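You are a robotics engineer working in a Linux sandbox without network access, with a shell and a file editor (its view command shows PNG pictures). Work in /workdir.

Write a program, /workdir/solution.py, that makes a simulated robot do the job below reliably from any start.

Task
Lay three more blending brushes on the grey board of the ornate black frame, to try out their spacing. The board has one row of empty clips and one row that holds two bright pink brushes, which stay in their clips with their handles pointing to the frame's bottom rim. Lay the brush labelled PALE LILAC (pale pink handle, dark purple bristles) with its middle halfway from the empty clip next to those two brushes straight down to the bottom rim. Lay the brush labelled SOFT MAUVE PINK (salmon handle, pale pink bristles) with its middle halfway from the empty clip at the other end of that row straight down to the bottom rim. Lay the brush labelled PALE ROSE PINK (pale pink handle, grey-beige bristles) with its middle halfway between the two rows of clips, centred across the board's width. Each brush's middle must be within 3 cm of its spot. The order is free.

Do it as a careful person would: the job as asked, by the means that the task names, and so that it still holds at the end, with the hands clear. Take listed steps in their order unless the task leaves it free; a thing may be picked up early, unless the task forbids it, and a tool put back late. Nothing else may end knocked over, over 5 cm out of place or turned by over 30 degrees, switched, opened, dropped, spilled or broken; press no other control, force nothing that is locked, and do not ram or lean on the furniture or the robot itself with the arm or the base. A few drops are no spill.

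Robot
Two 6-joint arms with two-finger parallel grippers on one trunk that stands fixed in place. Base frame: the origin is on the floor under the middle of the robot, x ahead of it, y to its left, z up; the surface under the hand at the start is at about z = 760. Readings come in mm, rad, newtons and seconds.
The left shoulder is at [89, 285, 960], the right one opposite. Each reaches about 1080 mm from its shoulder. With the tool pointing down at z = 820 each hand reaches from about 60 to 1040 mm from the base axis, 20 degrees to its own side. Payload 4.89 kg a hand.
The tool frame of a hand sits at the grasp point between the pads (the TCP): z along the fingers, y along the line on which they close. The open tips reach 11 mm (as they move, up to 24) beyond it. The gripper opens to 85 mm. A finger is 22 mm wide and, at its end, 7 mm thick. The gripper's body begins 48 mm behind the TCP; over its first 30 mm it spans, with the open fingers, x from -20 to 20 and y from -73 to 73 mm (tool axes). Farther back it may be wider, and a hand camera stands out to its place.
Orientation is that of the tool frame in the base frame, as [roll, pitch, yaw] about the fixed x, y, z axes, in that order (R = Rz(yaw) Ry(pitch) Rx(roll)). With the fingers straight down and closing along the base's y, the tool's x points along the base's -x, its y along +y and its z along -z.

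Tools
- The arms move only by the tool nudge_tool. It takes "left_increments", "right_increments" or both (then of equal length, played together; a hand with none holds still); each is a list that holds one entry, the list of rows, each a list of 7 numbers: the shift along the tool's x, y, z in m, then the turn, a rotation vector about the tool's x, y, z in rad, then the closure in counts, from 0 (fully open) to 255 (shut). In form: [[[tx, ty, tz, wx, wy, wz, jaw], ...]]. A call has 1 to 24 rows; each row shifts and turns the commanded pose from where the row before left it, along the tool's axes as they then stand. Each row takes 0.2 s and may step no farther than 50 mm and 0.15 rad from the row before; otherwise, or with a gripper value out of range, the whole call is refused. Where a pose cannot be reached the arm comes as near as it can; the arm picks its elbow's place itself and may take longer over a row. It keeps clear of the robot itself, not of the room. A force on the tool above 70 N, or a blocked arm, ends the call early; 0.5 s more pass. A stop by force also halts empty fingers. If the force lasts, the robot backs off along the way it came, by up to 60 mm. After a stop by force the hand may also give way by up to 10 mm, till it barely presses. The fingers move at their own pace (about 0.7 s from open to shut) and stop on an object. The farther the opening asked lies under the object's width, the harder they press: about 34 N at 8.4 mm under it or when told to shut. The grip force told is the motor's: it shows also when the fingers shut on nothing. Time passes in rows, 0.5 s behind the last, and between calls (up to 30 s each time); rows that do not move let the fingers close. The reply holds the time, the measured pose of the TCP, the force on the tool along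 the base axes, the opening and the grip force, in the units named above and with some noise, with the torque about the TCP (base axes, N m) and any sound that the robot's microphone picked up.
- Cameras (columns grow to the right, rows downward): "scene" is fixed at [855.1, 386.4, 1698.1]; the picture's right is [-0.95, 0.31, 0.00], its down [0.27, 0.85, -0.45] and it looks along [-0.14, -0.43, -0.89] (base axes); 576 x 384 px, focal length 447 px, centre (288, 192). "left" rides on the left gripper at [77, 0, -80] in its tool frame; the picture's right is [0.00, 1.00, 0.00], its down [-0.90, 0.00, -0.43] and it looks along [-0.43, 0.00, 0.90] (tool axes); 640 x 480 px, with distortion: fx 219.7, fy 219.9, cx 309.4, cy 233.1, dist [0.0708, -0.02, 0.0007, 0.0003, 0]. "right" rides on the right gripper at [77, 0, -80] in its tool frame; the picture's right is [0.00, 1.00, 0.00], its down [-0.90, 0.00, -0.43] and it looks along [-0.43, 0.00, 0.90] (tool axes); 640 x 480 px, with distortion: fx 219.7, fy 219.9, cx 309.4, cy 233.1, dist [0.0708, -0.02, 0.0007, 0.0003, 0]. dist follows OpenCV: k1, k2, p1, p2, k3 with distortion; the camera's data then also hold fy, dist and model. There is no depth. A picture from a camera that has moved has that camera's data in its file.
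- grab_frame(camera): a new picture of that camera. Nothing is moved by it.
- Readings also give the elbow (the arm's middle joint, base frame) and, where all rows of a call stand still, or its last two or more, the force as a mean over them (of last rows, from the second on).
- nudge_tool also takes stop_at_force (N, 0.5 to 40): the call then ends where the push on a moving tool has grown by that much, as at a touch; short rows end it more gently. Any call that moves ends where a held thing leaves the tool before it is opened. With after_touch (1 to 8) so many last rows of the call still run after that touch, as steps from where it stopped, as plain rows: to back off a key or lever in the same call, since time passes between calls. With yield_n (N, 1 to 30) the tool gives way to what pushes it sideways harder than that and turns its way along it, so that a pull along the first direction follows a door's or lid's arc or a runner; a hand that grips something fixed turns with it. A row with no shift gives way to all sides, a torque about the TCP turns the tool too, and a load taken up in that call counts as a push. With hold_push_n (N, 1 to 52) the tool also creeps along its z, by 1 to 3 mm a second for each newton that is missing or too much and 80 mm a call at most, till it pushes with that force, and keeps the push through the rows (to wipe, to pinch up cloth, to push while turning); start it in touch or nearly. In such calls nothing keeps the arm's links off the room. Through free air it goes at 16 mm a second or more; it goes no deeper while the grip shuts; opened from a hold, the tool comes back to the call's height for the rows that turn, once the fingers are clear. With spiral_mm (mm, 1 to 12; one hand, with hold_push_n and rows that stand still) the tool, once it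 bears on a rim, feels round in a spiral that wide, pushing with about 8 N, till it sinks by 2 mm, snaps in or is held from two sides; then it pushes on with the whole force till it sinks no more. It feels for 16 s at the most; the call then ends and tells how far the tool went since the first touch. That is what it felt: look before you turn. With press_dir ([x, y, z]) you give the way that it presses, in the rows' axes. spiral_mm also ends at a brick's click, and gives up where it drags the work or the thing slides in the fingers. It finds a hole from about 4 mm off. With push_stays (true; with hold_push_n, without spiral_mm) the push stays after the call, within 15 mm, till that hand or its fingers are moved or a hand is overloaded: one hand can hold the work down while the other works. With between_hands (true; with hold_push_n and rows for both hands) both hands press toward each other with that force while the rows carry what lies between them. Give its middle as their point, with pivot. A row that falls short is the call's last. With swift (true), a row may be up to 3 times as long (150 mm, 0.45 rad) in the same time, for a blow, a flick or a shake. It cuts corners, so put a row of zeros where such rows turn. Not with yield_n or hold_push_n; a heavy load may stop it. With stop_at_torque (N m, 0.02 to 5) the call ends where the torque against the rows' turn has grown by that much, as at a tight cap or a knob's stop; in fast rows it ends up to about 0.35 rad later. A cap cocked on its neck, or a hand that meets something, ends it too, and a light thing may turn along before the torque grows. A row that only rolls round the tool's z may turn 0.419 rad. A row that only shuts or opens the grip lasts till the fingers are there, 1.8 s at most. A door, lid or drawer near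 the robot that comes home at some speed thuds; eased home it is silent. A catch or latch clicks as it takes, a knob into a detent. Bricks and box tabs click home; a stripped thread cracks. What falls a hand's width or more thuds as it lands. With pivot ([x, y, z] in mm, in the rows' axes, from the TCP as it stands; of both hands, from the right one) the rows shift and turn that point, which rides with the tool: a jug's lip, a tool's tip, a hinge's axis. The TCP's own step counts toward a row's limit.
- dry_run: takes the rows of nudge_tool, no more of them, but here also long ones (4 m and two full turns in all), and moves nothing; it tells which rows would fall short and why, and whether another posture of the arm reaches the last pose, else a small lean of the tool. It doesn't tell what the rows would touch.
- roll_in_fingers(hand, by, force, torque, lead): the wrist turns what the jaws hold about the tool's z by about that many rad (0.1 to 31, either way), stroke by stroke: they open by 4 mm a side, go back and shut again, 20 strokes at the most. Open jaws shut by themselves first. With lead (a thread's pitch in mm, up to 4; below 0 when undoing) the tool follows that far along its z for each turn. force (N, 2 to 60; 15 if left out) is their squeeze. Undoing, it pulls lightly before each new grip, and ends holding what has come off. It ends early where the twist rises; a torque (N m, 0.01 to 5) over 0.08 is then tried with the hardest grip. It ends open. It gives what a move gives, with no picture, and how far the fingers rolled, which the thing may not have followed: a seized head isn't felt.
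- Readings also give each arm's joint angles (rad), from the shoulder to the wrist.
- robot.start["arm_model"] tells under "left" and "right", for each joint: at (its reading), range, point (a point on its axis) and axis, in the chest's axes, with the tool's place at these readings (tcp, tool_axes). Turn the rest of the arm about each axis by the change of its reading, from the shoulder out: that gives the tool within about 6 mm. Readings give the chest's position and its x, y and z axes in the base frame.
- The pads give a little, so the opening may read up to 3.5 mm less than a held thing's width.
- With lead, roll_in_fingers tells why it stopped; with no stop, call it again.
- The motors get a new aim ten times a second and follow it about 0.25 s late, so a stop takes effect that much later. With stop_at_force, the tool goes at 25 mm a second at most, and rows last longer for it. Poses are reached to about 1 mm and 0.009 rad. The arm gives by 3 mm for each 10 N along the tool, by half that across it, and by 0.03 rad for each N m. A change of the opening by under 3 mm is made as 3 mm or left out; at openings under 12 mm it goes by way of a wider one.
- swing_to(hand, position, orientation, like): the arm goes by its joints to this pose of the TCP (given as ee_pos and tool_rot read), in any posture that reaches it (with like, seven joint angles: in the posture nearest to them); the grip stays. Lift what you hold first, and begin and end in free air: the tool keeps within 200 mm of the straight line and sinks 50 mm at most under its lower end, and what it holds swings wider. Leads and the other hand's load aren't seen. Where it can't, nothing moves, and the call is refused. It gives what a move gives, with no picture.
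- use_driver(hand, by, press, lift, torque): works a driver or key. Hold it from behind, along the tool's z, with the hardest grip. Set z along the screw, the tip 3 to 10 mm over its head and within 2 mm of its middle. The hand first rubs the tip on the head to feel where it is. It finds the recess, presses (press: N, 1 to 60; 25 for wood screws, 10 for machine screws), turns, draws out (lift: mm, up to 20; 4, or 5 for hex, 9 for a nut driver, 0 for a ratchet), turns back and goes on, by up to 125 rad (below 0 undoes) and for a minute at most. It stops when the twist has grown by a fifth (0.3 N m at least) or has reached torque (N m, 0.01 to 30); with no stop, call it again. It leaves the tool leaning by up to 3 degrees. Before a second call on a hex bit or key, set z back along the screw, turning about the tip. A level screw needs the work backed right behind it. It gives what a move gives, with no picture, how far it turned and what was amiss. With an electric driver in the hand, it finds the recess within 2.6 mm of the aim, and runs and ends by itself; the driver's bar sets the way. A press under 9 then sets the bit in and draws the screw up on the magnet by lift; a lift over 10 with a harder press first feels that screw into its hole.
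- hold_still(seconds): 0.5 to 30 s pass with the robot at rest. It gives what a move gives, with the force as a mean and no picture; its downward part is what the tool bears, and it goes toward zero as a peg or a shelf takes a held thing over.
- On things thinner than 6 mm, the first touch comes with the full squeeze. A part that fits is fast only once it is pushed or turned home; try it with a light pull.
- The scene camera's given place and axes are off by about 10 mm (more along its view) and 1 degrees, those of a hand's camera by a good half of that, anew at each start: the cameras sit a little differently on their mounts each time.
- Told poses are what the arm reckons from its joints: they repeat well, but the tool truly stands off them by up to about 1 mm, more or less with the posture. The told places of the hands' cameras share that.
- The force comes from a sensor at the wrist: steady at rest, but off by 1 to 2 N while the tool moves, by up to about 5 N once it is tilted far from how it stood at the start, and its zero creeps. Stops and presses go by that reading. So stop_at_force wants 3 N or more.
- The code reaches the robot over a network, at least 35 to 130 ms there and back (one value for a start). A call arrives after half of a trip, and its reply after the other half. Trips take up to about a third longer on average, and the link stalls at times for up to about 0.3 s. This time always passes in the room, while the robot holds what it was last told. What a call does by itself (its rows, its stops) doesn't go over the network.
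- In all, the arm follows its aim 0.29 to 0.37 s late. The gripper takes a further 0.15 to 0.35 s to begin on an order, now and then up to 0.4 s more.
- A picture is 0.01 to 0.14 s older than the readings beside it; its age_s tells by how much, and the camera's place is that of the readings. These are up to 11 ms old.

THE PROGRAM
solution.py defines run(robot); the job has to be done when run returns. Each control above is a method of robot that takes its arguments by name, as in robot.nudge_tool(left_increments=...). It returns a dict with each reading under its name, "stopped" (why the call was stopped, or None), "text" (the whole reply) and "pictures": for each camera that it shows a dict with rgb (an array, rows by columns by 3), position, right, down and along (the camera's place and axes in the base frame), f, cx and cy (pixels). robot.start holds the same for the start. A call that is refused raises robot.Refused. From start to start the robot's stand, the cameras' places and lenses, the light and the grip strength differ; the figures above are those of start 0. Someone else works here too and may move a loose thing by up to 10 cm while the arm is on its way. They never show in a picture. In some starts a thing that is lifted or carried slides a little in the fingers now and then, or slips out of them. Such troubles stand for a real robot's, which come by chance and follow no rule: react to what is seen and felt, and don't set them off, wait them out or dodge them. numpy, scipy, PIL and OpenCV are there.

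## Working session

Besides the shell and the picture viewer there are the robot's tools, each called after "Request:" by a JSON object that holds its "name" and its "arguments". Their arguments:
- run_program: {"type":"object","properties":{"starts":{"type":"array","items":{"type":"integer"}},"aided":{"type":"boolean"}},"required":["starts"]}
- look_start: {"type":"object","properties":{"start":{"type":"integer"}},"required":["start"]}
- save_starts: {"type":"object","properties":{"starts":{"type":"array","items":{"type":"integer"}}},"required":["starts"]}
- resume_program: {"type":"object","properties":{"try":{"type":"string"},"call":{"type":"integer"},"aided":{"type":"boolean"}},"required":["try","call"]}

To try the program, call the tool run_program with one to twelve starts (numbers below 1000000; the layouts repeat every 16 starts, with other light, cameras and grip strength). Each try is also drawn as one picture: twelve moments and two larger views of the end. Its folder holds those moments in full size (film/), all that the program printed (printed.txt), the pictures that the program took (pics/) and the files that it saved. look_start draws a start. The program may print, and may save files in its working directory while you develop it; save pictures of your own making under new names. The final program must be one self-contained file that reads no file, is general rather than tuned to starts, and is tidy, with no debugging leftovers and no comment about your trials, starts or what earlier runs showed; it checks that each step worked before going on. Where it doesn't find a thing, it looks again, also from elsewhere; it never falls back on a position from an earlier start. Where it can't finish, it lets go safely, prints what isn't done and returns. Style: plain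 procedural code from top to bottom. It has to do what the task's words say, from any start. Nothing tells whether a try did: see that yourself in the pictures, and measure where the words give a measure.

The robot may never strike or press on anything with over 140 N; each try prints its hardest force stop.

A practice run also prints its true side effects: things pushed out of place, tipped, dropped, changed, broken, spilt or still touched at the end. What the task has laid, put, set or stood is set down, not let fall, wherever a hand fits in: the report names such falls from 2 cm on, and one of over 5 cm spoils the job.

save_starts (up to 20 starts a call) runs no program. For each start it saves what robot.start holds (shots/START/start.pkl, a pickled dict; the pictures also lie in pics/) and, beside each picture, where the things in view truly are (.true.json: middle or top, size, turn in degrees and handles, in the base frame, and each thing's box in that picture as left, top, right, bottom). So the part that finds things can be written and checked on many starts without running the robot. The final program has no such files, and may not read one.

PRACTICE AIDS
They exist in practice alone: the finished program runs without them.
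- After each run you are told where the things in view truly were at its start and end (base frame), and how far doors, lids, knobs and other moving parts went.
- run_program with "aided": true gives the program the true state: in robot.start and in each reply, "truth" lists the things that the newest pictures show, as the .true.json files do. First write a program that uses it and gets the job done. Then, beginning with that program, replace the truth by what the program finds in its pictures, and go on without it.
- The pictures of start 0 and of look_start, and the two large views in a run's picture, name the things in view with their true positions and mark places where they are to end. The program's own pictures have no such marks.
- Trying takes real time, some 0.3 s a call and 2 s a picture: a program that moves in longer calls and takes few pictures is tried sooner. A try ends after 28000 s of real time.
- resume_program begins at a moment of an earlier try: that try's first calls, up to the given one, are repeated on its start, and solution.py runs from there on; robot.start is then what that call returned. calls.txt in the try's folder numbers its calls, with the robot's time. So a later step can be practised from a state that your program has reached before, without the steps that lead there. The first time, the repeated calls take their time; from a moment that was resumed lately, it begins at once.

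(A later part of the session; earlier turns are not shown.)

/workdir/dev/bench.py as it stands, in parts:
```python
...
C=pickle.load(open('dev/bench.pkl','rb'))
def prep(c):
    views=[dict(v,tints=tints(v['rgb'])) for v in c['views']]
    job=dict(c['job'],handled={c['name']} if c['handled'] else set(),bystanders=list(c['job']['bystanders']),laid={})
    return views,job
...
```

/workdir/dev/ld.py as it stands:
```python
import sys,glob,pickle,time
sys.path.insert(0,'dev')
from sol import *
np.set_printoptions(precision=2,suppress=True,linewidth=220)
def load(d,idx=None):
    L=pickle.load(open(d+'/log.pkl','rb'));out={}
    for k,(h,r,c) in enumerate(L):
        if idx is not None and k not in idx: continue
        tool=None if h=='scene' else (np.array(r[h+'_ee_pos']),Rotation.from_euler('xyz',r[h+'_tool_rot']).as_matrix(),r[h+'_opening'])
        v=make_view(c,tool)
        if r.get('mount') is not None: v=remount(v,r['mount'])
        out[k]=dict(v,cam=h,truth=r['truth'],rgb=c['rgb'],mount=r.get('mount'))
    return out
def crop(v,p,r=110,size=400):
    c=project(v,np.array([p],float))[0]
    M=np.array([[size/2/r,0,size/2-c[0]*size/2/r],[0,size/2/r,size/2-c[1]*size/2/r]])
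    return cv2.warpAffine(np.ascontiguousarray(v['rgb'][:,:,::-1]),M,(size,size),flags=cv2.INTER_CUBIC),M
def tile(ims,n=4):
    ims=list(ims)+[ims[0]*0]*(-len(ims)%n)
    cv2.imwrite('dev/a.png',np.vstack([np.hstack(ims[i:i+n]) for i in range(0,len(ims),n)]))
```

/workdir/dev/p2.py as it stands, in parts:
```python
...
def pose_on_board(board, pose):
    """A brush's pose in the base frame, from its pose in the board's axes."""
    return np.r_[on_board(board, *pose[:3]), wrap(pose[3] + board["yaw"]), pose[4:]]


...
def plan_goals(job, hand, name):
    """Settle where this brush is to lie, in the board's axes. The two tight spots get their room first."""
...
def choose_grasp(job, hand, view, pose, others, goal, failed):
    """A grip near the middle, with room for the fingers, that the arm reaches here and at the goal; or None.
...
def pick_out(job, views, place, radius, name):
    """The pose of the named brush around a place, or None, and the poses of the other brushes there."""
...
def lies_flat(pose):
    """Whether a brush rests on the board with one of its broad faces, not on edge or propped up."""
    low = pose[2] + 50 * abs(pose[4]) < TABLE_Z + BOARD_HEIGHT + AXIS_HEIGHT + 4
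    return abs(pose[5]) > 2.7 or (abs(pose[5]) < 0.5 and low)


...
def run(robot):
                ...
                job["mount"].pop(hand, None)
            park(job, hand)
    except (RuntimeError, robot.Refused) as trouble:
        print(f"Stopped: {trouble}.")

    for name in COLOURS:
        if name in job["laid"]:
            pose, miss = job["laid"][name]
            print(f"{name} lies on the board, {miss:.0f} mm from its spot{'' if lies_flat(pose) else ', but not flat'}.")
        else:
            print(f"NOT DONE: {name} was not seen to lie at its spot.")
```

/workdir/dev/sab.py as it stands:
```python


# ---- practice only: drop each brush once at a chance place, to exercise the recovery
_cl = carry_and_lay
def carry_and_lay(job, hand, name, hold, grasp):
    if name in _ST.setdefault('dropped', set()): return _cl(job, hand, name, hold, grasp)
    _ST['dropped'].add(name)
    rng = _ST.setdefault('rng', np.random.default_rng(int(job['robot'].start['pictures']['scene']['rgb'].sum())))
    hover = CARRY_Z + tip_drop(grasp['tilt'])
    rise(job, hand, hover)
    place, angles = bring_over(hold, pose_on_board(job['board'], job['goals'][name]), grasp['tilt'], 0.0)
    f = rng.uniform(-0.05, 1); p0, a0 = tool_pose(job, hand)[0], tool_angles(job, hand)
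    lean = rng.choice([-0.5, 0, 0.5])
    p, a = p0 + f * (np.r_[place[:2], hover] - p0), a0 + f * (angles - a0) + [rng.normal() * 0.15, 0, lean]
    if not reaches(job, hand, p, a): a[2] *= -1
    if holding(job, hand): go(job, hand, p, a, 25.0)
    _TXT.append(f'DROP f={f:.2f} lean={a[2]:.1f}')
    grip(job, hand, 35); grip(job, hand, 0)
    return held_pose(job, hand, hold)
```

Request:
{"name": "run_program", "arguments": {"starts": [13,15,16,19,20], "aided": true}}

```text
start 13: the program ran to its end; ended at 29 s after 18 calls; force stops 0; side effects: none; picture: runs/009_start13/film.png
truly, at the start (base frame, mm): blending brush middle [825.0, -229.0, 772.0], turned 9.0 degrees; fourth lower clip space top [846.0, -32.0, 769.0], turned -90.0 degrees; blending brush middle [866.0, 226.0, 772.0], turned -11.0 degrees; board middle top [995.0, -10.0, 769.0], turned -90.0 degrees; blending brush middle [878.0, 269.0, 772.0], turned 8.0 degrees; lower board space top [845.0, 30.0, 769.0], turned -90.0 degrees; blending brush middle [828.0, -294.0, 772.0], turned -1.0 degrees; blending brush middle [837.0, -260.0, 772.0], turned -5.0 degrees; blending brush middle [826.0, -323.0, 772.0], turned 1.0 degrees; blending brush middle [829.0, -353.0, 772.0], turned 5.0 degrees; blending brush middle [822.0, -379.0, 772.0], turned 4.0 degrees; label strip middle [692.0, -487.0, 760.0], its own corners [[695.0, -451.0, 761.0], [680.0, -522.0, 761.0], [689.0, -524.0, 761.0], [704.0, -452.0, 761.0]], 100% lying open; label strip middle [724.0, -502.0, 761.0], its own corners [[715.0, -468.0, 762.0], [724.0, -537.0, 762.0], [733.0, -536.0, 762.0], [724.0, -467.0, 762.0]], 100% lying open; label strip middle [752.0, -491.0, 761.0], its own corners [[753.0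, -456.0, 762.0], [742.0, -525.0, 763.0], [751.0, -526.0, 763.0], [762.0, -457.0, 762.0]], 100% lying open; blending brush middle [844.0, -403.0, 772.0], turned 7.0 degrees; blending brush middle [872.0, -105.0, 781.0], turned -1.0 degrees
truly, at the end (base frame, mm): blending brush middle [825.0, -229.0, 772.0], turned 9.0 degrees; fourth lower clip space top [846.0, -32.0, 769.0], turned -90.0 degrees; blending brush middle [866.0, 226.0, 772.0], turned -11.0 degrees; board middle top [995.0, -10.0, 769.0], turned -90.0 degrees; blending brush middle [878.0, 269.0, 772.0], turned 8.0 degrees; lower board space top [845.0, 30.0, 769.0], turned -90.0 degrees; blending brush middle [874.0, 305.0, 772.0], turned -1.0 degrees; blending brush middle [871.0, 342.0, 772.0], turned -1.0 degrees; first lower clip tongue middle [904.0, 84.0, 776.0], turned to -0.0 degrees (shut 0.0, open 28.0); backing paper middle [1007.0, 284.0, 761.0], its own corners [[996.0, 293.0, 763.0], [995.0, 277.0, 763.0], [1019.0, 275.0, 761.0], [1020.0, 290.0, 761.0]], 100% lying open; backing paper middle [1009.0, 309.0, 761.0], its own corners [[1002.0, 321.0, 762.0], [994.0, 308.0, 762.0], [1015.0, 296.0, 762.0], [1023.0, 309.0, 762.0]], 100% lying open; second lower clip tongue middle [905.0, 44.0, 776.0], turned to -0.0 degrees (shut 0.0, open 28.0); backing paper middle [1032.0, 290.0, 761.0], its own corners [[1020.0, 283.0, 761.0], [1033.0, 276.0, 761.0], [1044.0, 297.0, 764.0], [1031.0, 304.0, 764.0]], 100% lying open; backing paper middle [1043.0, 268.0, 760.0], its own corners [[1039.0, 281.0, 761.0], [1029.0, 269.0, 761.0], [1048.0, 254.0, 761.0], [1058.0, 266.0, 761.0]], 100% lying open; label strip middle [692.0, -487.0, 760.0], its own corners [[695.0, -451.0, 761.0], [680.0, -522.0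, 761.0], [689.0, -524.0, 761.0], [704.0, -452.0, 761.0]], 100% lying open; loose clip tongue middle [1053.0, 297.0, 767.0], turned to -0.0 degrees (shut 0.0, open 28.0)
truly, parts that move: loose clip tongue turns from 0 (shut) to 28 (open) degrees: -0 at the start, -0 to -0 on the way, -0 at the end; loose clip tongue turns from 0 (shut) to 28 (open) degrees: -0 at the start, -0 to -0 on the way, -0 at the end; first lower clip tongue turns from 0 (shut) to 28 (open) degrees: -0 at the start, -0 to -0 on the way, -0 at the end; second lower clip tongue turns from 0 (shut) to 28 (open) degrees: -0 at the start, -0 to -0 on the way, -0 at the end; loose clip tongue turns from 0 (shut) to 28 (open) degrees: -0 at the start, -0 to -0 on the way, -0 at the end; third lower clip tongue turns from 0 (shut) to 28 (open) degrees: -0 at the start, -0 to -0 on the way, -0 at the end; first upper clip tongue turns from 0 (shut) to 28 (open) degrees: -0 at the start, -0 to -0 on the way, -0 at the end; second upper clip tongue turns from 0 (shut) to 28 (open) degrees: -0 at the start, -0 to -0 on the way, -0 at the end
Traceback (most recent call last):
  File "solution.py", line 1222, in run
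    try: _run(_R(robot))
         ~~~~^^^^^^^^^^^
  File "solution.py", line 1161, in run
    for name, pose in look_for(job, hand, wanted, widely=turn > 1).items():
                      ~~~~~~~~^^^^^^^^^^^^^^^^^^^^^^^^^^^^^^^^^^^^
  File "solution.py", line 1196, in g
    r = f(*a, **k)
  File "solution.py", line 1124, in look_for
    pose = None if name in found else pick_out(job, [view], place, 170, name)[0]
                                      ~~~~~~~~^^^^^^^^^^^^^^^^^^^^^^^^^^^^^^^
  File "solution.py", line 940, in pick_out
    poses = [brush["pose"] for brush in find_brushes(views, centre, radius)]
             ~~~~~^^^^^^^^
IndexError: only integers, slices (`:`), ellipsis (`...`), numpy.newaxis (`None`) and integer or boolean arrays are valid indices

cpu 11 pics 9

start 15: the program ran to its end; ended at 29 s after 18 calls; force stops 0; side effects: none; picture: runs/009_start15/film.png
truly, at the start (base frame, mm): blending brush middle [775.0, -279.0, 772.0], turned 9.0 degrees; fourth lower clip space top [796.0, -82.0, 769.0], turned -90.0 degrees; blending brush middle [816.0, 176.0, 772.0], turned -11.0 degrees; board middle top [945.0, -60.0, 769.0], turned -90.0 degrees; blending brush middle [828.0, 219.0, 772.0], turned 8.0 degrees; lower board space top [795.0, -20.0, 769.0], turned -90.0 degrees; blending brush middle [778.0, -344.0, 772.0], turned -1.0 degrees; blending brush middle [776.0, -373.0, 772.0], turned 1.0 degrees; blending brush middle [787.0, -310.0, 772.0], turned -5.0 degrees; blending brush middle [779.0, -403.0, 772.0], turned 5.0 degrees; blending brush middle [772.0, -429.0, 772.0], turned 4.0 degrees; blending brush middle [794.0, -453.0, 772.0], turned 7.0 degrees; label strip middle [642.0, -537.0, 760.0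], its own corners [[645.0, -501.0, 761.0], [630.0, -572.0, 761.0], [639.0, -574.0, 761.0], [654.0, -502.0, 761.0]], 100% lying open; label strip middle [702.0, -541.0, 761.0], its own corners [[703.0, -506.0, 762.0], [692.0, -575.0, 763.0], [701.0, -576.0, 763.0], [712.0, -507.0, 762.0]], 100% lying open; label strip middle [674.0, -552.0, 761.0], its own corners [[665.0, -518.0, 762.0], [674.0, -587.0, 762.0], [683.0, -586.0, 762.0], [674.0, -517.0, 762.0]], 100% lying open; blending brush middle [822.0, -155.0, 781.0], turned -1.0 degrees
truly, at the end (base frame, mm): blending brush middle [775.0, -279.0, 772.0], turned 9.0 degrees; fourth lower clip space top [796.0, -82.0, 769.0], turned -90.0 degrees; blending brush middle [816.0, 176.0, 772.0], turned -11.0 degrees; board middle top [945.0, -60.0, 769.0], turned -90.0 degrees; blending brush middle [828.0, 219.0, 772.0], turned 8.0 degrees; lower board space top [795.0, -20.0, 769.0], turned -90.0 degrees; blending brush middle [824.0, 255.0, 772.0], turned -1.0 degrees; blending brush middle [821.0, 292.0, 772.0], turned -1.0 degrees; first lower clip tongue middle [854.0, 34.0, 776.0], turned to -0.0 degrees (shut 0.0, open 28.0); backing paper middle [957.0, 234.0, 761.0], its own corners [[946.0, 243.0, 763.0], [945.0, 227.0, 763.0], [969.0, 225.0, 761.0], [970.0, 240.0, 761.0]], 100% lying open; backing paper middle [959.0, 259.0, 761.0], its own corners [[952.0, 271.0, 762.0], [944.0, 258.0, 762.0], [965.0, 246.0, 762.0], [973.0, 259.0, 762.0]], 100% lying open; second lower clip tongue middle [855.0, -6.0, 776.0], turned to -0.0 degrees (shut 0.0, open 28.0); backing paper middle [982.0, 240.0, 761.0], its own corners [[970.0, 233.0, 761.0], [983.0, 226.0, 761.0], [994.0, 247.0, 764.0], [981.0, 254.0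, 764.0]], 100% lying open; backing paper middle [993.0, 218.0, 760.0], its own corners [[989.0, 231.0, 761.0], [979.0, 219.0, 761.0], [998.0, 204.0, 761.0], [1008.0, 216.0, 761.0]], 100% lying open; label strip middle [642.0, -537.0, 760.0], its own corners [[645.0, -501.0, 761.0], [630.0, -572.0, 761.0], [639.0, -574.0, 761.0], [654.0, -502.0, 761.0]], 100% lying open; loose clip tongue middle [1003.0, 247.0, 767.0], turned to -0.0 degrees (shut 0.0, open 28.0)
truly, parts that move: first lower clip tongue turns from 0 (shut) to 28 (open) degrees: -0 at the start, -0 to -0 on the way, -0 at the end; second lower clip tongue turns from 0 (shut) to 28 (open) degrees: -0 at the start, -0 to -0 on the way, -0 at the end; loose clip tongue turns from 0 (shut) to 28 (open) degrees: -0 at the start, -0 to -0 on the way, -0 at the end; first upper clip tongue turns from 0 (shut) to 28 (open) degrees: -0 at the start, -0 to -0 on the way, -0 at the end; third lower clip tongue turns from 0 (shut) to 28 (open) degrees: -0 at the start, -0 to -0 on the way, -0 at the end; second upper clip tongue turns from 0 (shut) to 28 (open) degrees: -0 at the start, -0 to -0 on the way, -0 at the end; fourth lower clip tongue turns from 0 (shut) to 28 (open) degrees: -0 at the start, -0 to -0 on the way, -0 at the end; third upper clip tongue turns from 0 (shut) to 28 (open) degrees: -0 at the start, -0 to -0 on the way, -0 at the end
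Traceback (most recent call last):
  File "solution.py", line 1222, in run
    try: _run(_R(robot))
         ~~~~^^^^^^^^^^^
  File "solution.py", line 1161, in run
    for name, pose in look_for(job, hand, wanted, widely=turn > 1).items():
                      ~~~~~~~~^^^^^^^^^^^^^^^^^^^^^^^^^^^^^^^^^^^^
  File "solution.py", line 1196, in g
    r = f(*a, **k)
  File "solution.py", line 1124, in look_for
    pose = None if name in found else pick_out(job, [view], place, 170, name)[0]
                                      ~~~~~~~~^^^^^^^^^^^^^^^^^^^^^^^^^^^^^^^
  File "solution.py", line 940, in pick_out
    poses = [brush["pose"] for brush in find_brushes(views, centre, radius)]
             ~~~~~^^^^^^^^
IndexError: only integers, slices (`:`), ellipsis (`...`), numpy.newaxis (`None`) and integer or boolean arrays are valid indices

cpu 11 pics 9

start 16: the program ran to its end; ended at 31 s after 18 calls; force stops 0; side effects: none; picture: runs/009_start16/film.png
truly, at the start (base frame, mm): blending brush middle [775.0, -229.0, 772.0], turned 9.0 degrees; fourth lower clip space top [796.0, -32.0, 769.0], turned -90.0 degrees; blending brush middle [816.0, 226.0, 772.0], turned -11.0 degrees; board middle top [945.0, -10.0, 769.0], turned -90.0 degrees; blending brush middle [828.0, 269.0, 772.0], turned 8.0 degrees; lower board space top [795.0, 30.0, 769.0], turned -90.0 degrees; blending brush middle [787.0, -260.0, 772.0], turned -5.0 degrees; blending brush middle [822.0, -105.0, 781.0], turned -1.0 degrees; blending brush middle [778.0, -294.0, 772.0], turned -1.0 degrees; sixth lower clip tongue middle [854.0, -108.0, 776.0], turned to -0.0 degrees (shut 0.0, open 28.0); blending brush middle [776.0, -323.0, 772.0], turned 1.0 degrees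; blending brush middle [829.0, -70.0, 781.0], turned 2.0 degrees; fifth lower clip tongue middle [857.0, -71.0, 776.0], turned to -0.0 degrees (shut 0.0, open 28.0); blending brush middle [779.0, -353.0, 772.0], turned 5.0 degrees; fourth lower clip tongue middle [856.0, -34.0, 776.0], turned to -0.0 degrees (shut 0.0, open 28.0); blending brush middle [772.0, -379.0, 772.0], turned 4.0 degrees
truly, at the end (base frame, mm): blending brush middle [775.0, -229.0, 772.0], turned 9.0 degrees; fourth lower clip space top [796.0, -32.0, 769.0], turned -90.0 degrees; blending brush middle [816.0, 226.0, 772.0], turned -11.0 degrees; board middle top [945.0, -10.0, 769.0], turned -90.0 degrees; blending brush middle [828.0, 269.0, 772.0], turned 8.0 degrees; lower board space top [795.0, 30.0, 769.0], turned -90.0 degrees; blending brush middle [824.0, 305.0, 772.0], turned -1.0 degrees; blending brush middle [821.0, 342.0, 772.0], turned -1.0 degrees; first lower clip tongue middle [854.0, 84.0, 776.0], turned to -0.0 degrees (shut 0.0, open 28.0); backing paper middle [957.0, 284.0, 761.0], its own corners [[946.0, 293.0, 763.0], [945.0, 277.0, 763.0], [969.0, 275.0, 761.0], [970.0, 290.0, 761.0]], 100% lying open; backing paper middle [959.0, 309.0, 761.0], its own corners [[952.0, 321.0, 762.0], [944.0, 308.0, 762.0], [965.0, 296.0, 762.0], [973.0, 309.0, 762.0]], 100% lying open; label strip middle [642.0, -487.0, 760.0], its own corners [[645.0, -451.0, 761.0], [630.0, -522.0, 761.0], [639.0, -524.0, 761.0], [654.0, -452.0, 761.0]], 100% lying open; second lower clip tongue middle [855.0, 44.0, 776.0], turned to -0.0 degrees (shut 0.0, open 28.0); backing paper middle [982.0, 290.0, 761.0], its own corners [[970.0, 283.0, 761.0], [983.0, 276.0, 761.0], [994.0, 297.0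, 764.0], [981.0, 304.0, 764.0]], 100% lying open; backing paper middle [993.0, 268.0, 760.0], its own corners [[989.0, 281.0, 761.0], [979.0, 269.0, 761.0], [998.0, 254.0, 761.0], [1008.0, 266.0, 761.0]], 100% lying open; label strip middle [674.0, -502.0, 761.0], its own corners [[665.0, -468.0, 762.0], [674.0, -537.0, 762.0], [683.0, -536.0, 762.0], [674.0, -467.0, 762.0]], 100% lying open
truly, parts that move: sixth lower clip tongue turns from 0 (shut) to 28 (open) degrees: -0 at the start, -0 to -0 on the way, -0 at the end; fifth lower clip tongue turns from 0 (shut) to 28 (open) degrees: -0 at the start, -0 to -0 on the way, -0 at the end; fourth lower clip tongue turns from 0 (shut) to 28 (open) degrees: -0 at the start, -0 to -0 on the way, -0 at the end; loose clip tongue turns from 0 (shut) to 28 (open) degrees: -0 at the start, -0 to -0 on the way, -0 at the end; first lower clip tongue turns from 0 (shut) to 28 (open) degrees: -0 at the start, -0 to -0 on the way, -0 at the end; second lower clip tongue turns from 0 (shut) to 28 (open) degrees: -0 at the start, -0 to -0 on the way, -0 at the end; first upper clip tongue turns from 0 (shut) to 28 (open) degrees: -0 at the start, -0 to -0 on the way, -0 at the end; third lower clip tongue turns from 0 (shut) to 28 (open) degrees: -0 at the start, -0 to -0 on the way, -0 at the end
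Traceback (most recent call last):
  File "solution.py", line 1222, in run
    try: _run(_R(robot))
         ~~~~^^^^^^^^^^^
  File "solution.py", line 1161, in run
    for name, pose in look_for(job, hand, wanted, widely=turn > 1).items():
                      ~~~~~~~~^^^^^^^^^^^^^^^^^^^^^^^^^^^^^^^^^^^^
  File "solution.py", line 1196, in g
    r = f(*a, **k)
  File "solution.py", line 1124, in look_for
    pose = None if name in found else pick_out(job, [view], place, 170, name)[0]
                                      ~~~~~~~~^^^^^^^^^^^^^^^^^^^^^^^^^^^^^^^
  File "solution.py", line 940, in pick_out
    poses = [brush["pose"] for brush in find_brushes(views, centre, radius)]
             ~~~~~^^^^^^^^
IndexError: only integers, slices (`:`), ellipsis (`...`), numpy.newaxis (`None`) and integer or boolean arrays are valid indices

cpu 10 pics 9

start 19: the program ran to its end; ended at 29 s after 18 calls; force stops 0; side effects: none; picture: runs/009_start19/film.png
truly, at the start (base frame, mm): blending brush middle [775.0, -229.0, 772.0], turned 9.0 degrees; fourth lower clip space top [796.0, -32.0, 769.0], turned -90.0 degrees; blending brush middle [816.0, 226.0, 772.0], turned -11.0 degrees; board middle top [945.0, -10.0, 769.0], turned -90.0 degrees; blending brush middle [828.0, 269.0, 772.0], turned 8.0 degrees; lower board space top [795.0, 30.0, 769.0], turned -90.0 degrees; blending brush middle [824.0, 305.0, 772.0], turned -1.0 degrees; blending brush middle [778.0, -294.0, 772.0], turned -1.0 degrees; blending brush middle [821.0, 342.0, 772.0], turned -1.0 degrees; blending brush middle [776.0, -323.0, 772.0], turned 1.0 degrees; blending brush middle [787.0, -260.0, 772.0], turned -5.0 degrees; label strip middle [642.0, -487.0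, 760.0], its own corners [[645.0, -451.0, 761.0], [630.0, -522.0, 761.0], [639.0, -524.0, 761.0], [654.0, -452.0, 761.0]], 100% lying open; blending brush middle [779.0, -353.0, 772.0], turned 5.0 degrees; blending brush middle [772.0, -379.0, 772.0], turned 4.0 degrees; blank card middle [750.0, 465.0, 760.0], turned -86.0 degrees; first lower clip tongue middle [854.0, 84.0, 776.0], turned to -0.0 degrees (shut 0.0, open 28.0)
truly, at the end (base frame, mm): blending brush middle [775.0, -229.0, 772.0], turned 9.0 degrees; fourth lower clip space top [796.0, -32.0, 769.0], turned -90.0 degrees; blending brush middle [816.0, 226.0, 772.0], turned -11.0 degrees; board middle top [945.0, -10.0, 769.0], turned -90.0 degrees; blending brush middle [828.0, 269.0, 772.0], turned 8.0 degrees; lower board space top [795.0, 30.0, 769.0], turned -90.0 degrees; blending brush middle [824.0, 305.0, 772.0], turned -1.0 degrees; blending brush middle [821.0, 342.0, 772.0], turned -1.0 degrees; first lower clip tongue middle [854.0, 84.0, 776.0], turned to -0.0 degrees (shut 0.0, open 28.0); backing paper middle [957.0, 284.0, 761.0], its own corners [[946.0, 293.0, 763.0], [945.0, 277.0, 763.0], [969.0, 275.0, 761.0], [970.0, 290.0, 761.0]], 100% lying open; label strip middle [642.0, -487.0, 760.0], its own corners [[645.0, -451.0, 761.0], [630.0, -522.0, 761.0], [639.0, -524.0, 761.0], [654.0, -452.0, 761.0]], 100% lying open; backing paper middle [959.0, 309.0, 761.0], its own corners [[952.0, 321.0, 762.0], [944.0, 308.0, 762.0], [965.0, 296.0, 762.0], [973.0, 309.0, 762.0]], 100% lying open; second lower clip tongue middle [855.0, 44.0, 776.0], turned to -0.0 degrees (shut 0.0, open 28.0); backing paper middle [982.0, 290.0, 761.0], its own corners [[970.0, 283.0, 761.0], [983.0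, 276.0, 761.0], [994.0, 297.0, 764.0], [981.0, 304.0, 764.0]], 100% lying open; backing paper middle [993.0, 268.0, 760.0], its own corners [[989.0, 281.0, 761.0], [979.0, 269.0, 761.0], [998.0, 254.0, 761.0], [1008.0, 266.0, 761.0]], 100% lying open; label strip middle [674.0, -502.0, 761.0], its own corners [[665.0, -468.0, 762.0], [674.0, -537.0, 762.0], [683.0, -536.0, 762.0], [674.0, -467.0, 762.0]], 100% lying open
truly, parts that move: first lower clip tongue turns from 0 (shut) to 28 (open) degrees: -0 at the start, -0 to -0 on the way, -0 at the end; second lower clip tongue turns from 0 (shut) to 28 (open) degrees: -0 at the start, -0 to -0 on the way, -0 at the end; third lower clip tongue turns from 0 (shut) to 28 (open) degrees: -0 at the start, -0 to -0 on the way, -0 at the end; first upper clip tongue turns from 0 (shut) to 28 (open) degrees: -0 at the start, -0 to -0 on the way, -0 at the end; fourth lower clip tongue turns from 0 (shut) to 28 (open) degrees: -0 at the start, -0 to -0 on the way, -0 at the end; second upper clip tongue turns from 0 (shut) to 28 (open) degrees: -0 at the start, -0 to -0 on the way, -0 at the end; third upper clip tongue turns from 0 (shut) to 28 (open) degrees: -0 at the start, -0 to -0 on the way, -0 at the end; fifth lower clip tongue turns from 0 (shut) to 28 (open) degrees: -0 at the start, -0 to -0 on the way, -0 at the end
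Traceback (most recent call last):
  File "solution.py", line 1222, in run
    try: _run(_R(robot))
         ~~~~^^^^^^^^^^^
  File "solution.py", line 1161, in run
    for name, pose in look_for(job, hand, wanted, widely=turn > 1).items():
                      ~~~~~~~~^^^^^^^^^^^^^^^^^^^^^^^^^^^^^^^^^^^^
  File "solution.py", line 1196, in g
    r = f(*a, **k)
  File "solution.py", line 1124, in look_for
    pose = None if name in found else pick_out(job, [view], place, 170, name)[0]
                                      ~~~~~~~~^^^^^^^^^^^^^^^^^^^^^^^^^^^^^^^
  File "solution.py", line 940, in pick_out
    poses = [brush["pose"] for brush in find_brushes(views, centre, radius)]
             ~~~~~^^^^^^^^
IndexError: only integers, slices (`:`), ellipsis (`...`), numpy.newaxis (`None`) and integer or boolean arrays are valid indices

cpu 10 pics 9

start 20: the program ran to its end; ended at 29 s after 18 calls; force stops 0; side effects: none; picture: runs/009_start20/film.png
truly, at the start (base frame, mm): blending brush middle [825.0, -229.0, 772.0], turned 9.0 degrees; fourth lower clip space top [846.0, -32.0, 769.0], turned -90.0 degrees; blending brush middle [866.0, 226.0, 772.0], turned -11.0 degrees; board middle top [995.0, -10.0, 769.0], turned -90.0 degrees; blending brush middle [878.0, 269.0, 772.0], turned 8.0 degrees; lower board space top [845.0, 30.0, 769.0], turned -90.0 degrees; blank card middle [800.0, 465.0, 760.0], turned -86.0 degrees; blending brush middle [874.0, 305.0, 772.0], turned -1.0 degrees; blending brush middle [871.0, 342.0, 772.0], turned -1.0 degrees; blending brush middle [828.0, -294.0, 772.0], turned -1.0 degrees; blending brush middle [837.0, -260.0, 772.0], turned -5.0 degrees; blending brush middle [826.0, -323.0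, 772.0], turned 1.0 degrees; first lower clip tongue middle [904.0, 84.0, 776.0], turned to -0.0 degrees (shut 0.0, open 28.0); blending brush middle [829.0, -353.0, 772.0], turned 5.0 degrees; label strip middle [692.0, -487.0, 760.0], its own corners [[695.0, -451.0, 761.0], [680.0, -522.0, 761.0], [689.0, -524.0, 761.0], [704.0, -452.0, 761.0]], 100% lying open; blending brush middle [822.0, -379.0, 772.0], turned 4.0 degrees
truly, at the end (base frame, mm): blending brush middle [825.0, -229.0, 772.0], turned 9.0 degrees; fourth lower clip space top [846.0, -32.0, 769.0], turned -90.0 degrees; blending brush middle [866.0, 226.0, 772.0], turned -11.0 degrees; board middle top [995.0, -10.0, 769.0], turned -90.0 degrees; blending brush middle [878.0, 269.0, 772.0], turned 8.0 degrees; lower board space top [845.0, 30.0, 769.0], turned -90.0 degrees; blending brush middle [874.0, 305.0, 772.0], turned -1.0 degrees; blending brush middle [871.0, 342.0, 772.0], turned -1.0 degrees; first lower clip tongue middle [904.0, 84.0, 776.0], turned to -0.0 degrees (shut 0.0, open 28.0); backing paper middle [1007.0, 284.0, 761.0], its own corners [[996.0, 293.0, 763.0], [995.0, 277.0, 763.0], [1019.0, 275.0, 761.0], [1020.0, 290.0, 761.0]], 100% lying open; backing paper middle [1009.0, 309.0, 761.0], its own corners [[1002.0, 321.0, 762.0], [994.0, 308.0, 762.0], [1015.0, 296.0, 762.0], [1023.0, 309.0, 762.0]], 100% lying open; second lower clip tongue middle [905.0, 44.0, 776.0], turned to -0.0 degrees (shut 0.0, open 28.0); backing paper middle [1032.0, 290.0, 761.0], its own corners [[1020.0, 283.0, 761.0], [1033.0, 276.0, 761.0], [1044.0, 297.0, 764.0], [1031.0, 304.0, 764.0]], 100% lying open; backing paper middle [1043.0, 268.0, 760.0], its own corners [[1039.0, 281.0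, 761.0], [1029.0, 269.0, 761.0], [1048.0, 254.0, 761.0], [1058.0, 266.0, 761.0]], 100% lying open; loose clip tongue middle [1053.0, 297.0, 767.0], turned to -0.0 degrees (shut 0.0, open 28.0); label strip middle [692.0, -487.0, 760.0], its own corners [[695.0, -451.0, 761.0], [680.0, -522.0, 761.0], [689.0, -524.0, 761.0], [704.0, -452.0, 761.0]], 100% lying open
truly, parts that move: first lower clip tongue turns from 0 (shut) to 28 (open) degrees: -0 at the start, -0 to -0 on the way, -0 at the end; loose clip tongue turns from 0 (shut) to 28 (open) degrees: -0 at the start, -0 to -0 on the way, -0 at the end; second lower clip tongue turns from 0 (shut) to 28 (open) degrees: -0 at the start, -0 to -0 on the way, -0 at the end; third lower clip tongue turns from 0 (shut) to 28 (open) degrees: -0 at the start, -0 to -0 on the way, -0 at the end; first upper clip tongue turns from 0 (shut) to 28 (open) degrees: -0 at the start, -0 to -0 on the way, -0 at the end; second upper clip tongue turns from 0 (shut) to 28 (open) degrees: -0 at the start, -0 to -0 on the way, -0 at the end; fourth lower clip tongue turns from 0 (shut) to 28 (open) degrees: -0 at the start, -0 to -0 on the way, -0 at the end; sixth lower clip tongue turns from 0 (shut) to 28 (open) degrees: -0 at the start, -0 to -0 on the way, -0 at the end
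Traceback (most recent call last):
  File "solution.py", line 1222, in run
    try: _run(_R(robot))
         ~~~~^^^^^^^^^^^
  File "solution.py", line 1161, in run
    for name, pose in look_for(job, hand, wanted, widely=turn > 1).items():
                      ~~~~~~~~^^^^^^^^^^^^^^^^^^^^^^^^^^^^^^^^^^^^
  File "solution.py", line 1196, in g
    r = f(*a, **k)
  File "solution.py", line 1124, in look_for
    pose = None if name in found else pick_out(job, [view], place, 170, name)[0]
                                      ~~~~~~~~^^^^^^^^^^^^^^^^^^^^^^^^^^^^^^^
  File "solution.py", line 940, in pick_out
    poses = [brush["pose"] for brush in find_brushes(views, centre, radius)]
             ~~~~~^^^^^^^^
IndexError: only integers, slices (`:`), ellipsis (`...`), numpy.newaxis (`None`) and integer or boolean arrays are valid indices

cpu 10 pics 9
```

```bash
cd /workdir && sed -i 's/    poses = \[brush\["pose"\] for brush in find_brushes(views, centre, radius)\]/    poses = find_brushes(views, centre, radius)/' dev/p2.py && python3 - <<'E'
s=open('dev/p2.py').read()
a='''            print(f"{name} lies on the board, {miss:.0f} mm from its spot{'' if lies_flat(pose) else ', but not flat'}.")
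'''
assert a in s
s=s.replace(a,'''            print(f"{name} lies {'flat' if lies_flat(pose) else 'tilted'} on the board, {miss:.0f} mm from its spot.")
''')
open('dev/p2.py','w').write(s)
E
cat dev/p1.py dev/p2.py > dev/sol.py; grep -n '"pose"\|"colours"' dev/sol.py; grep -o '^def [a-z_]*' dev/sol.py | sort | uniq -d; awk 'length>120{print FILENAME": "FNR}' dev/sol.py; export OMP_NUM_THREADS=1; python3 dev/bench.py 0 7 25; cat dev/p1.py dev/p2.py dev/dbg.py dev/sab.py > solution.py
```

```text
0
7
25multiprocessing.pool.RemoteTraceback: 
"""
Traceback (most recent call last):
  File "/workdir/dev/bench.py", line 16, in one
    if sol.LOG: s+=' '+str(np.array(sol.LOG[-1] if b is not None else max(sol.LOG)))
       ^^^^^^^
AttributeError: module 'sol' has no attribute 'LOG'
"""

The above exception was the direct cause of the following exception:

Traceback (most recent call last):
  File "/workdir/dev/bench.py", line 28, in <module>
    with Pool(1 if sys.argv[1:] else 2) as P: R=P.map(one,idx,1)
                                                ~~~~~^^^^^^^^^^^
AttributeError: module 'sol' has no attribute 'LOG'
```

```bash
cd /workdir && sed -i '/sol.LOG/d; s/,handled={/,loose={/' dev/bench.py; export OMP_NUM_THREADS=1; python3 dev/bench.py 0 7 25; python3 - <<'E'
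import sys; sys.path.insert(0,'dev'); sys.argv=sys.argv[:1]
from bench import *
class R: start=pickle.load(open(sorted(glob.glob('shots/*/start.pkl'))[0],'rb'))
for i in (0,7,25,54,62,84,92):
    c=C[i]; views,job=prep(c); job.update(robot=R,goals={}); hand=views[0]['cam']
    p,o=pick_out(job,views,c['place'],c['r'],c['name']); plan_goals(job,hand,c['name'])
    print(i,p,{k:round(float(v),2) for k,v in choose_grasp(job,hand,views[0],p,o,pose_on_board(job['board'],job['goals'][c['name']]),[]).items()},lies_flat(p))
E
```

```text
0
7
25
ok 0 007/14 [10, 9] ROSE T[816.0, 176.0, 772.0] -11.0/0 far2 e[-0.  0. -0.] dy-0 roll0
ok 7 007/18 [42, 41] LILA T[819.0, -79.0, 781.0] 17.0/0 far5 e[-0. -0. -1.] dy-0 roll0
ok 25 008/13 [62, 61] LILA T[840.0, -111.0, 784.0] 24.0/83 far21 e[ 0. -0.  1.] dy0 roll-83
{'ok': 3} cpu 4.5
0 [815.87 176.07 765.26  -0.2    0.     0.  ] {'station': 0.0, 'width': 22.6, 'floor': 760.0, 'pick_tilt': 0.44, 'tilt': 0.44, 'lean': 0.0} True
7 [818.74 -79.36 774.08   0.29  -0.02   0.  ] {'station': 0.0, 'width': 22.6, 'floor': 769.0, 'pick_tilt': -0.02, 'tilt': 0.0, 'lean': 0.0} True
25 [ 842.85 -116.86  783.85    0.42   -0.08   -1.44] {'station': -8.0, 'width': 25.68, 'floor': 781.52, 'pick_tilt': -0.08, 'tilt': 0.0, 'lean': 0.49} False
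54 [866.7  145.59 784.73   0.    -0.01  -1.53] {'station': 0.0, 'width': 22.6, 'floor': 778.0, 'pick_tilt': 0.31, 'tilt': 0.31, 'lean': 0.49} False
62 [802.38 -73.36 786.03   0.07  -0.02   1.78] {'station': 0.0, 'width': 22.6, 'floor': 780.54, 'pick_tilt': -0.02, 'tilt': 0.0, 'lean': -0.49} False
84 [808.01 -78.67 781.46   0.39  -0.02  -0.56] {'station': 0.0, 'width': 22.6, 'floor': 778.46, 'pick_tilt': -0.02, 'tilt': 0.0, 'lean': 0.49} False
92 [824.55 -31.22 775.68   0.27   0.    -0.65] {'station': 0.0, 'width': 22.6, 'floor': 769.0, 'pick_tilt': 0.0, 'tilt': 0.0, 'lean': 0.49} False
```

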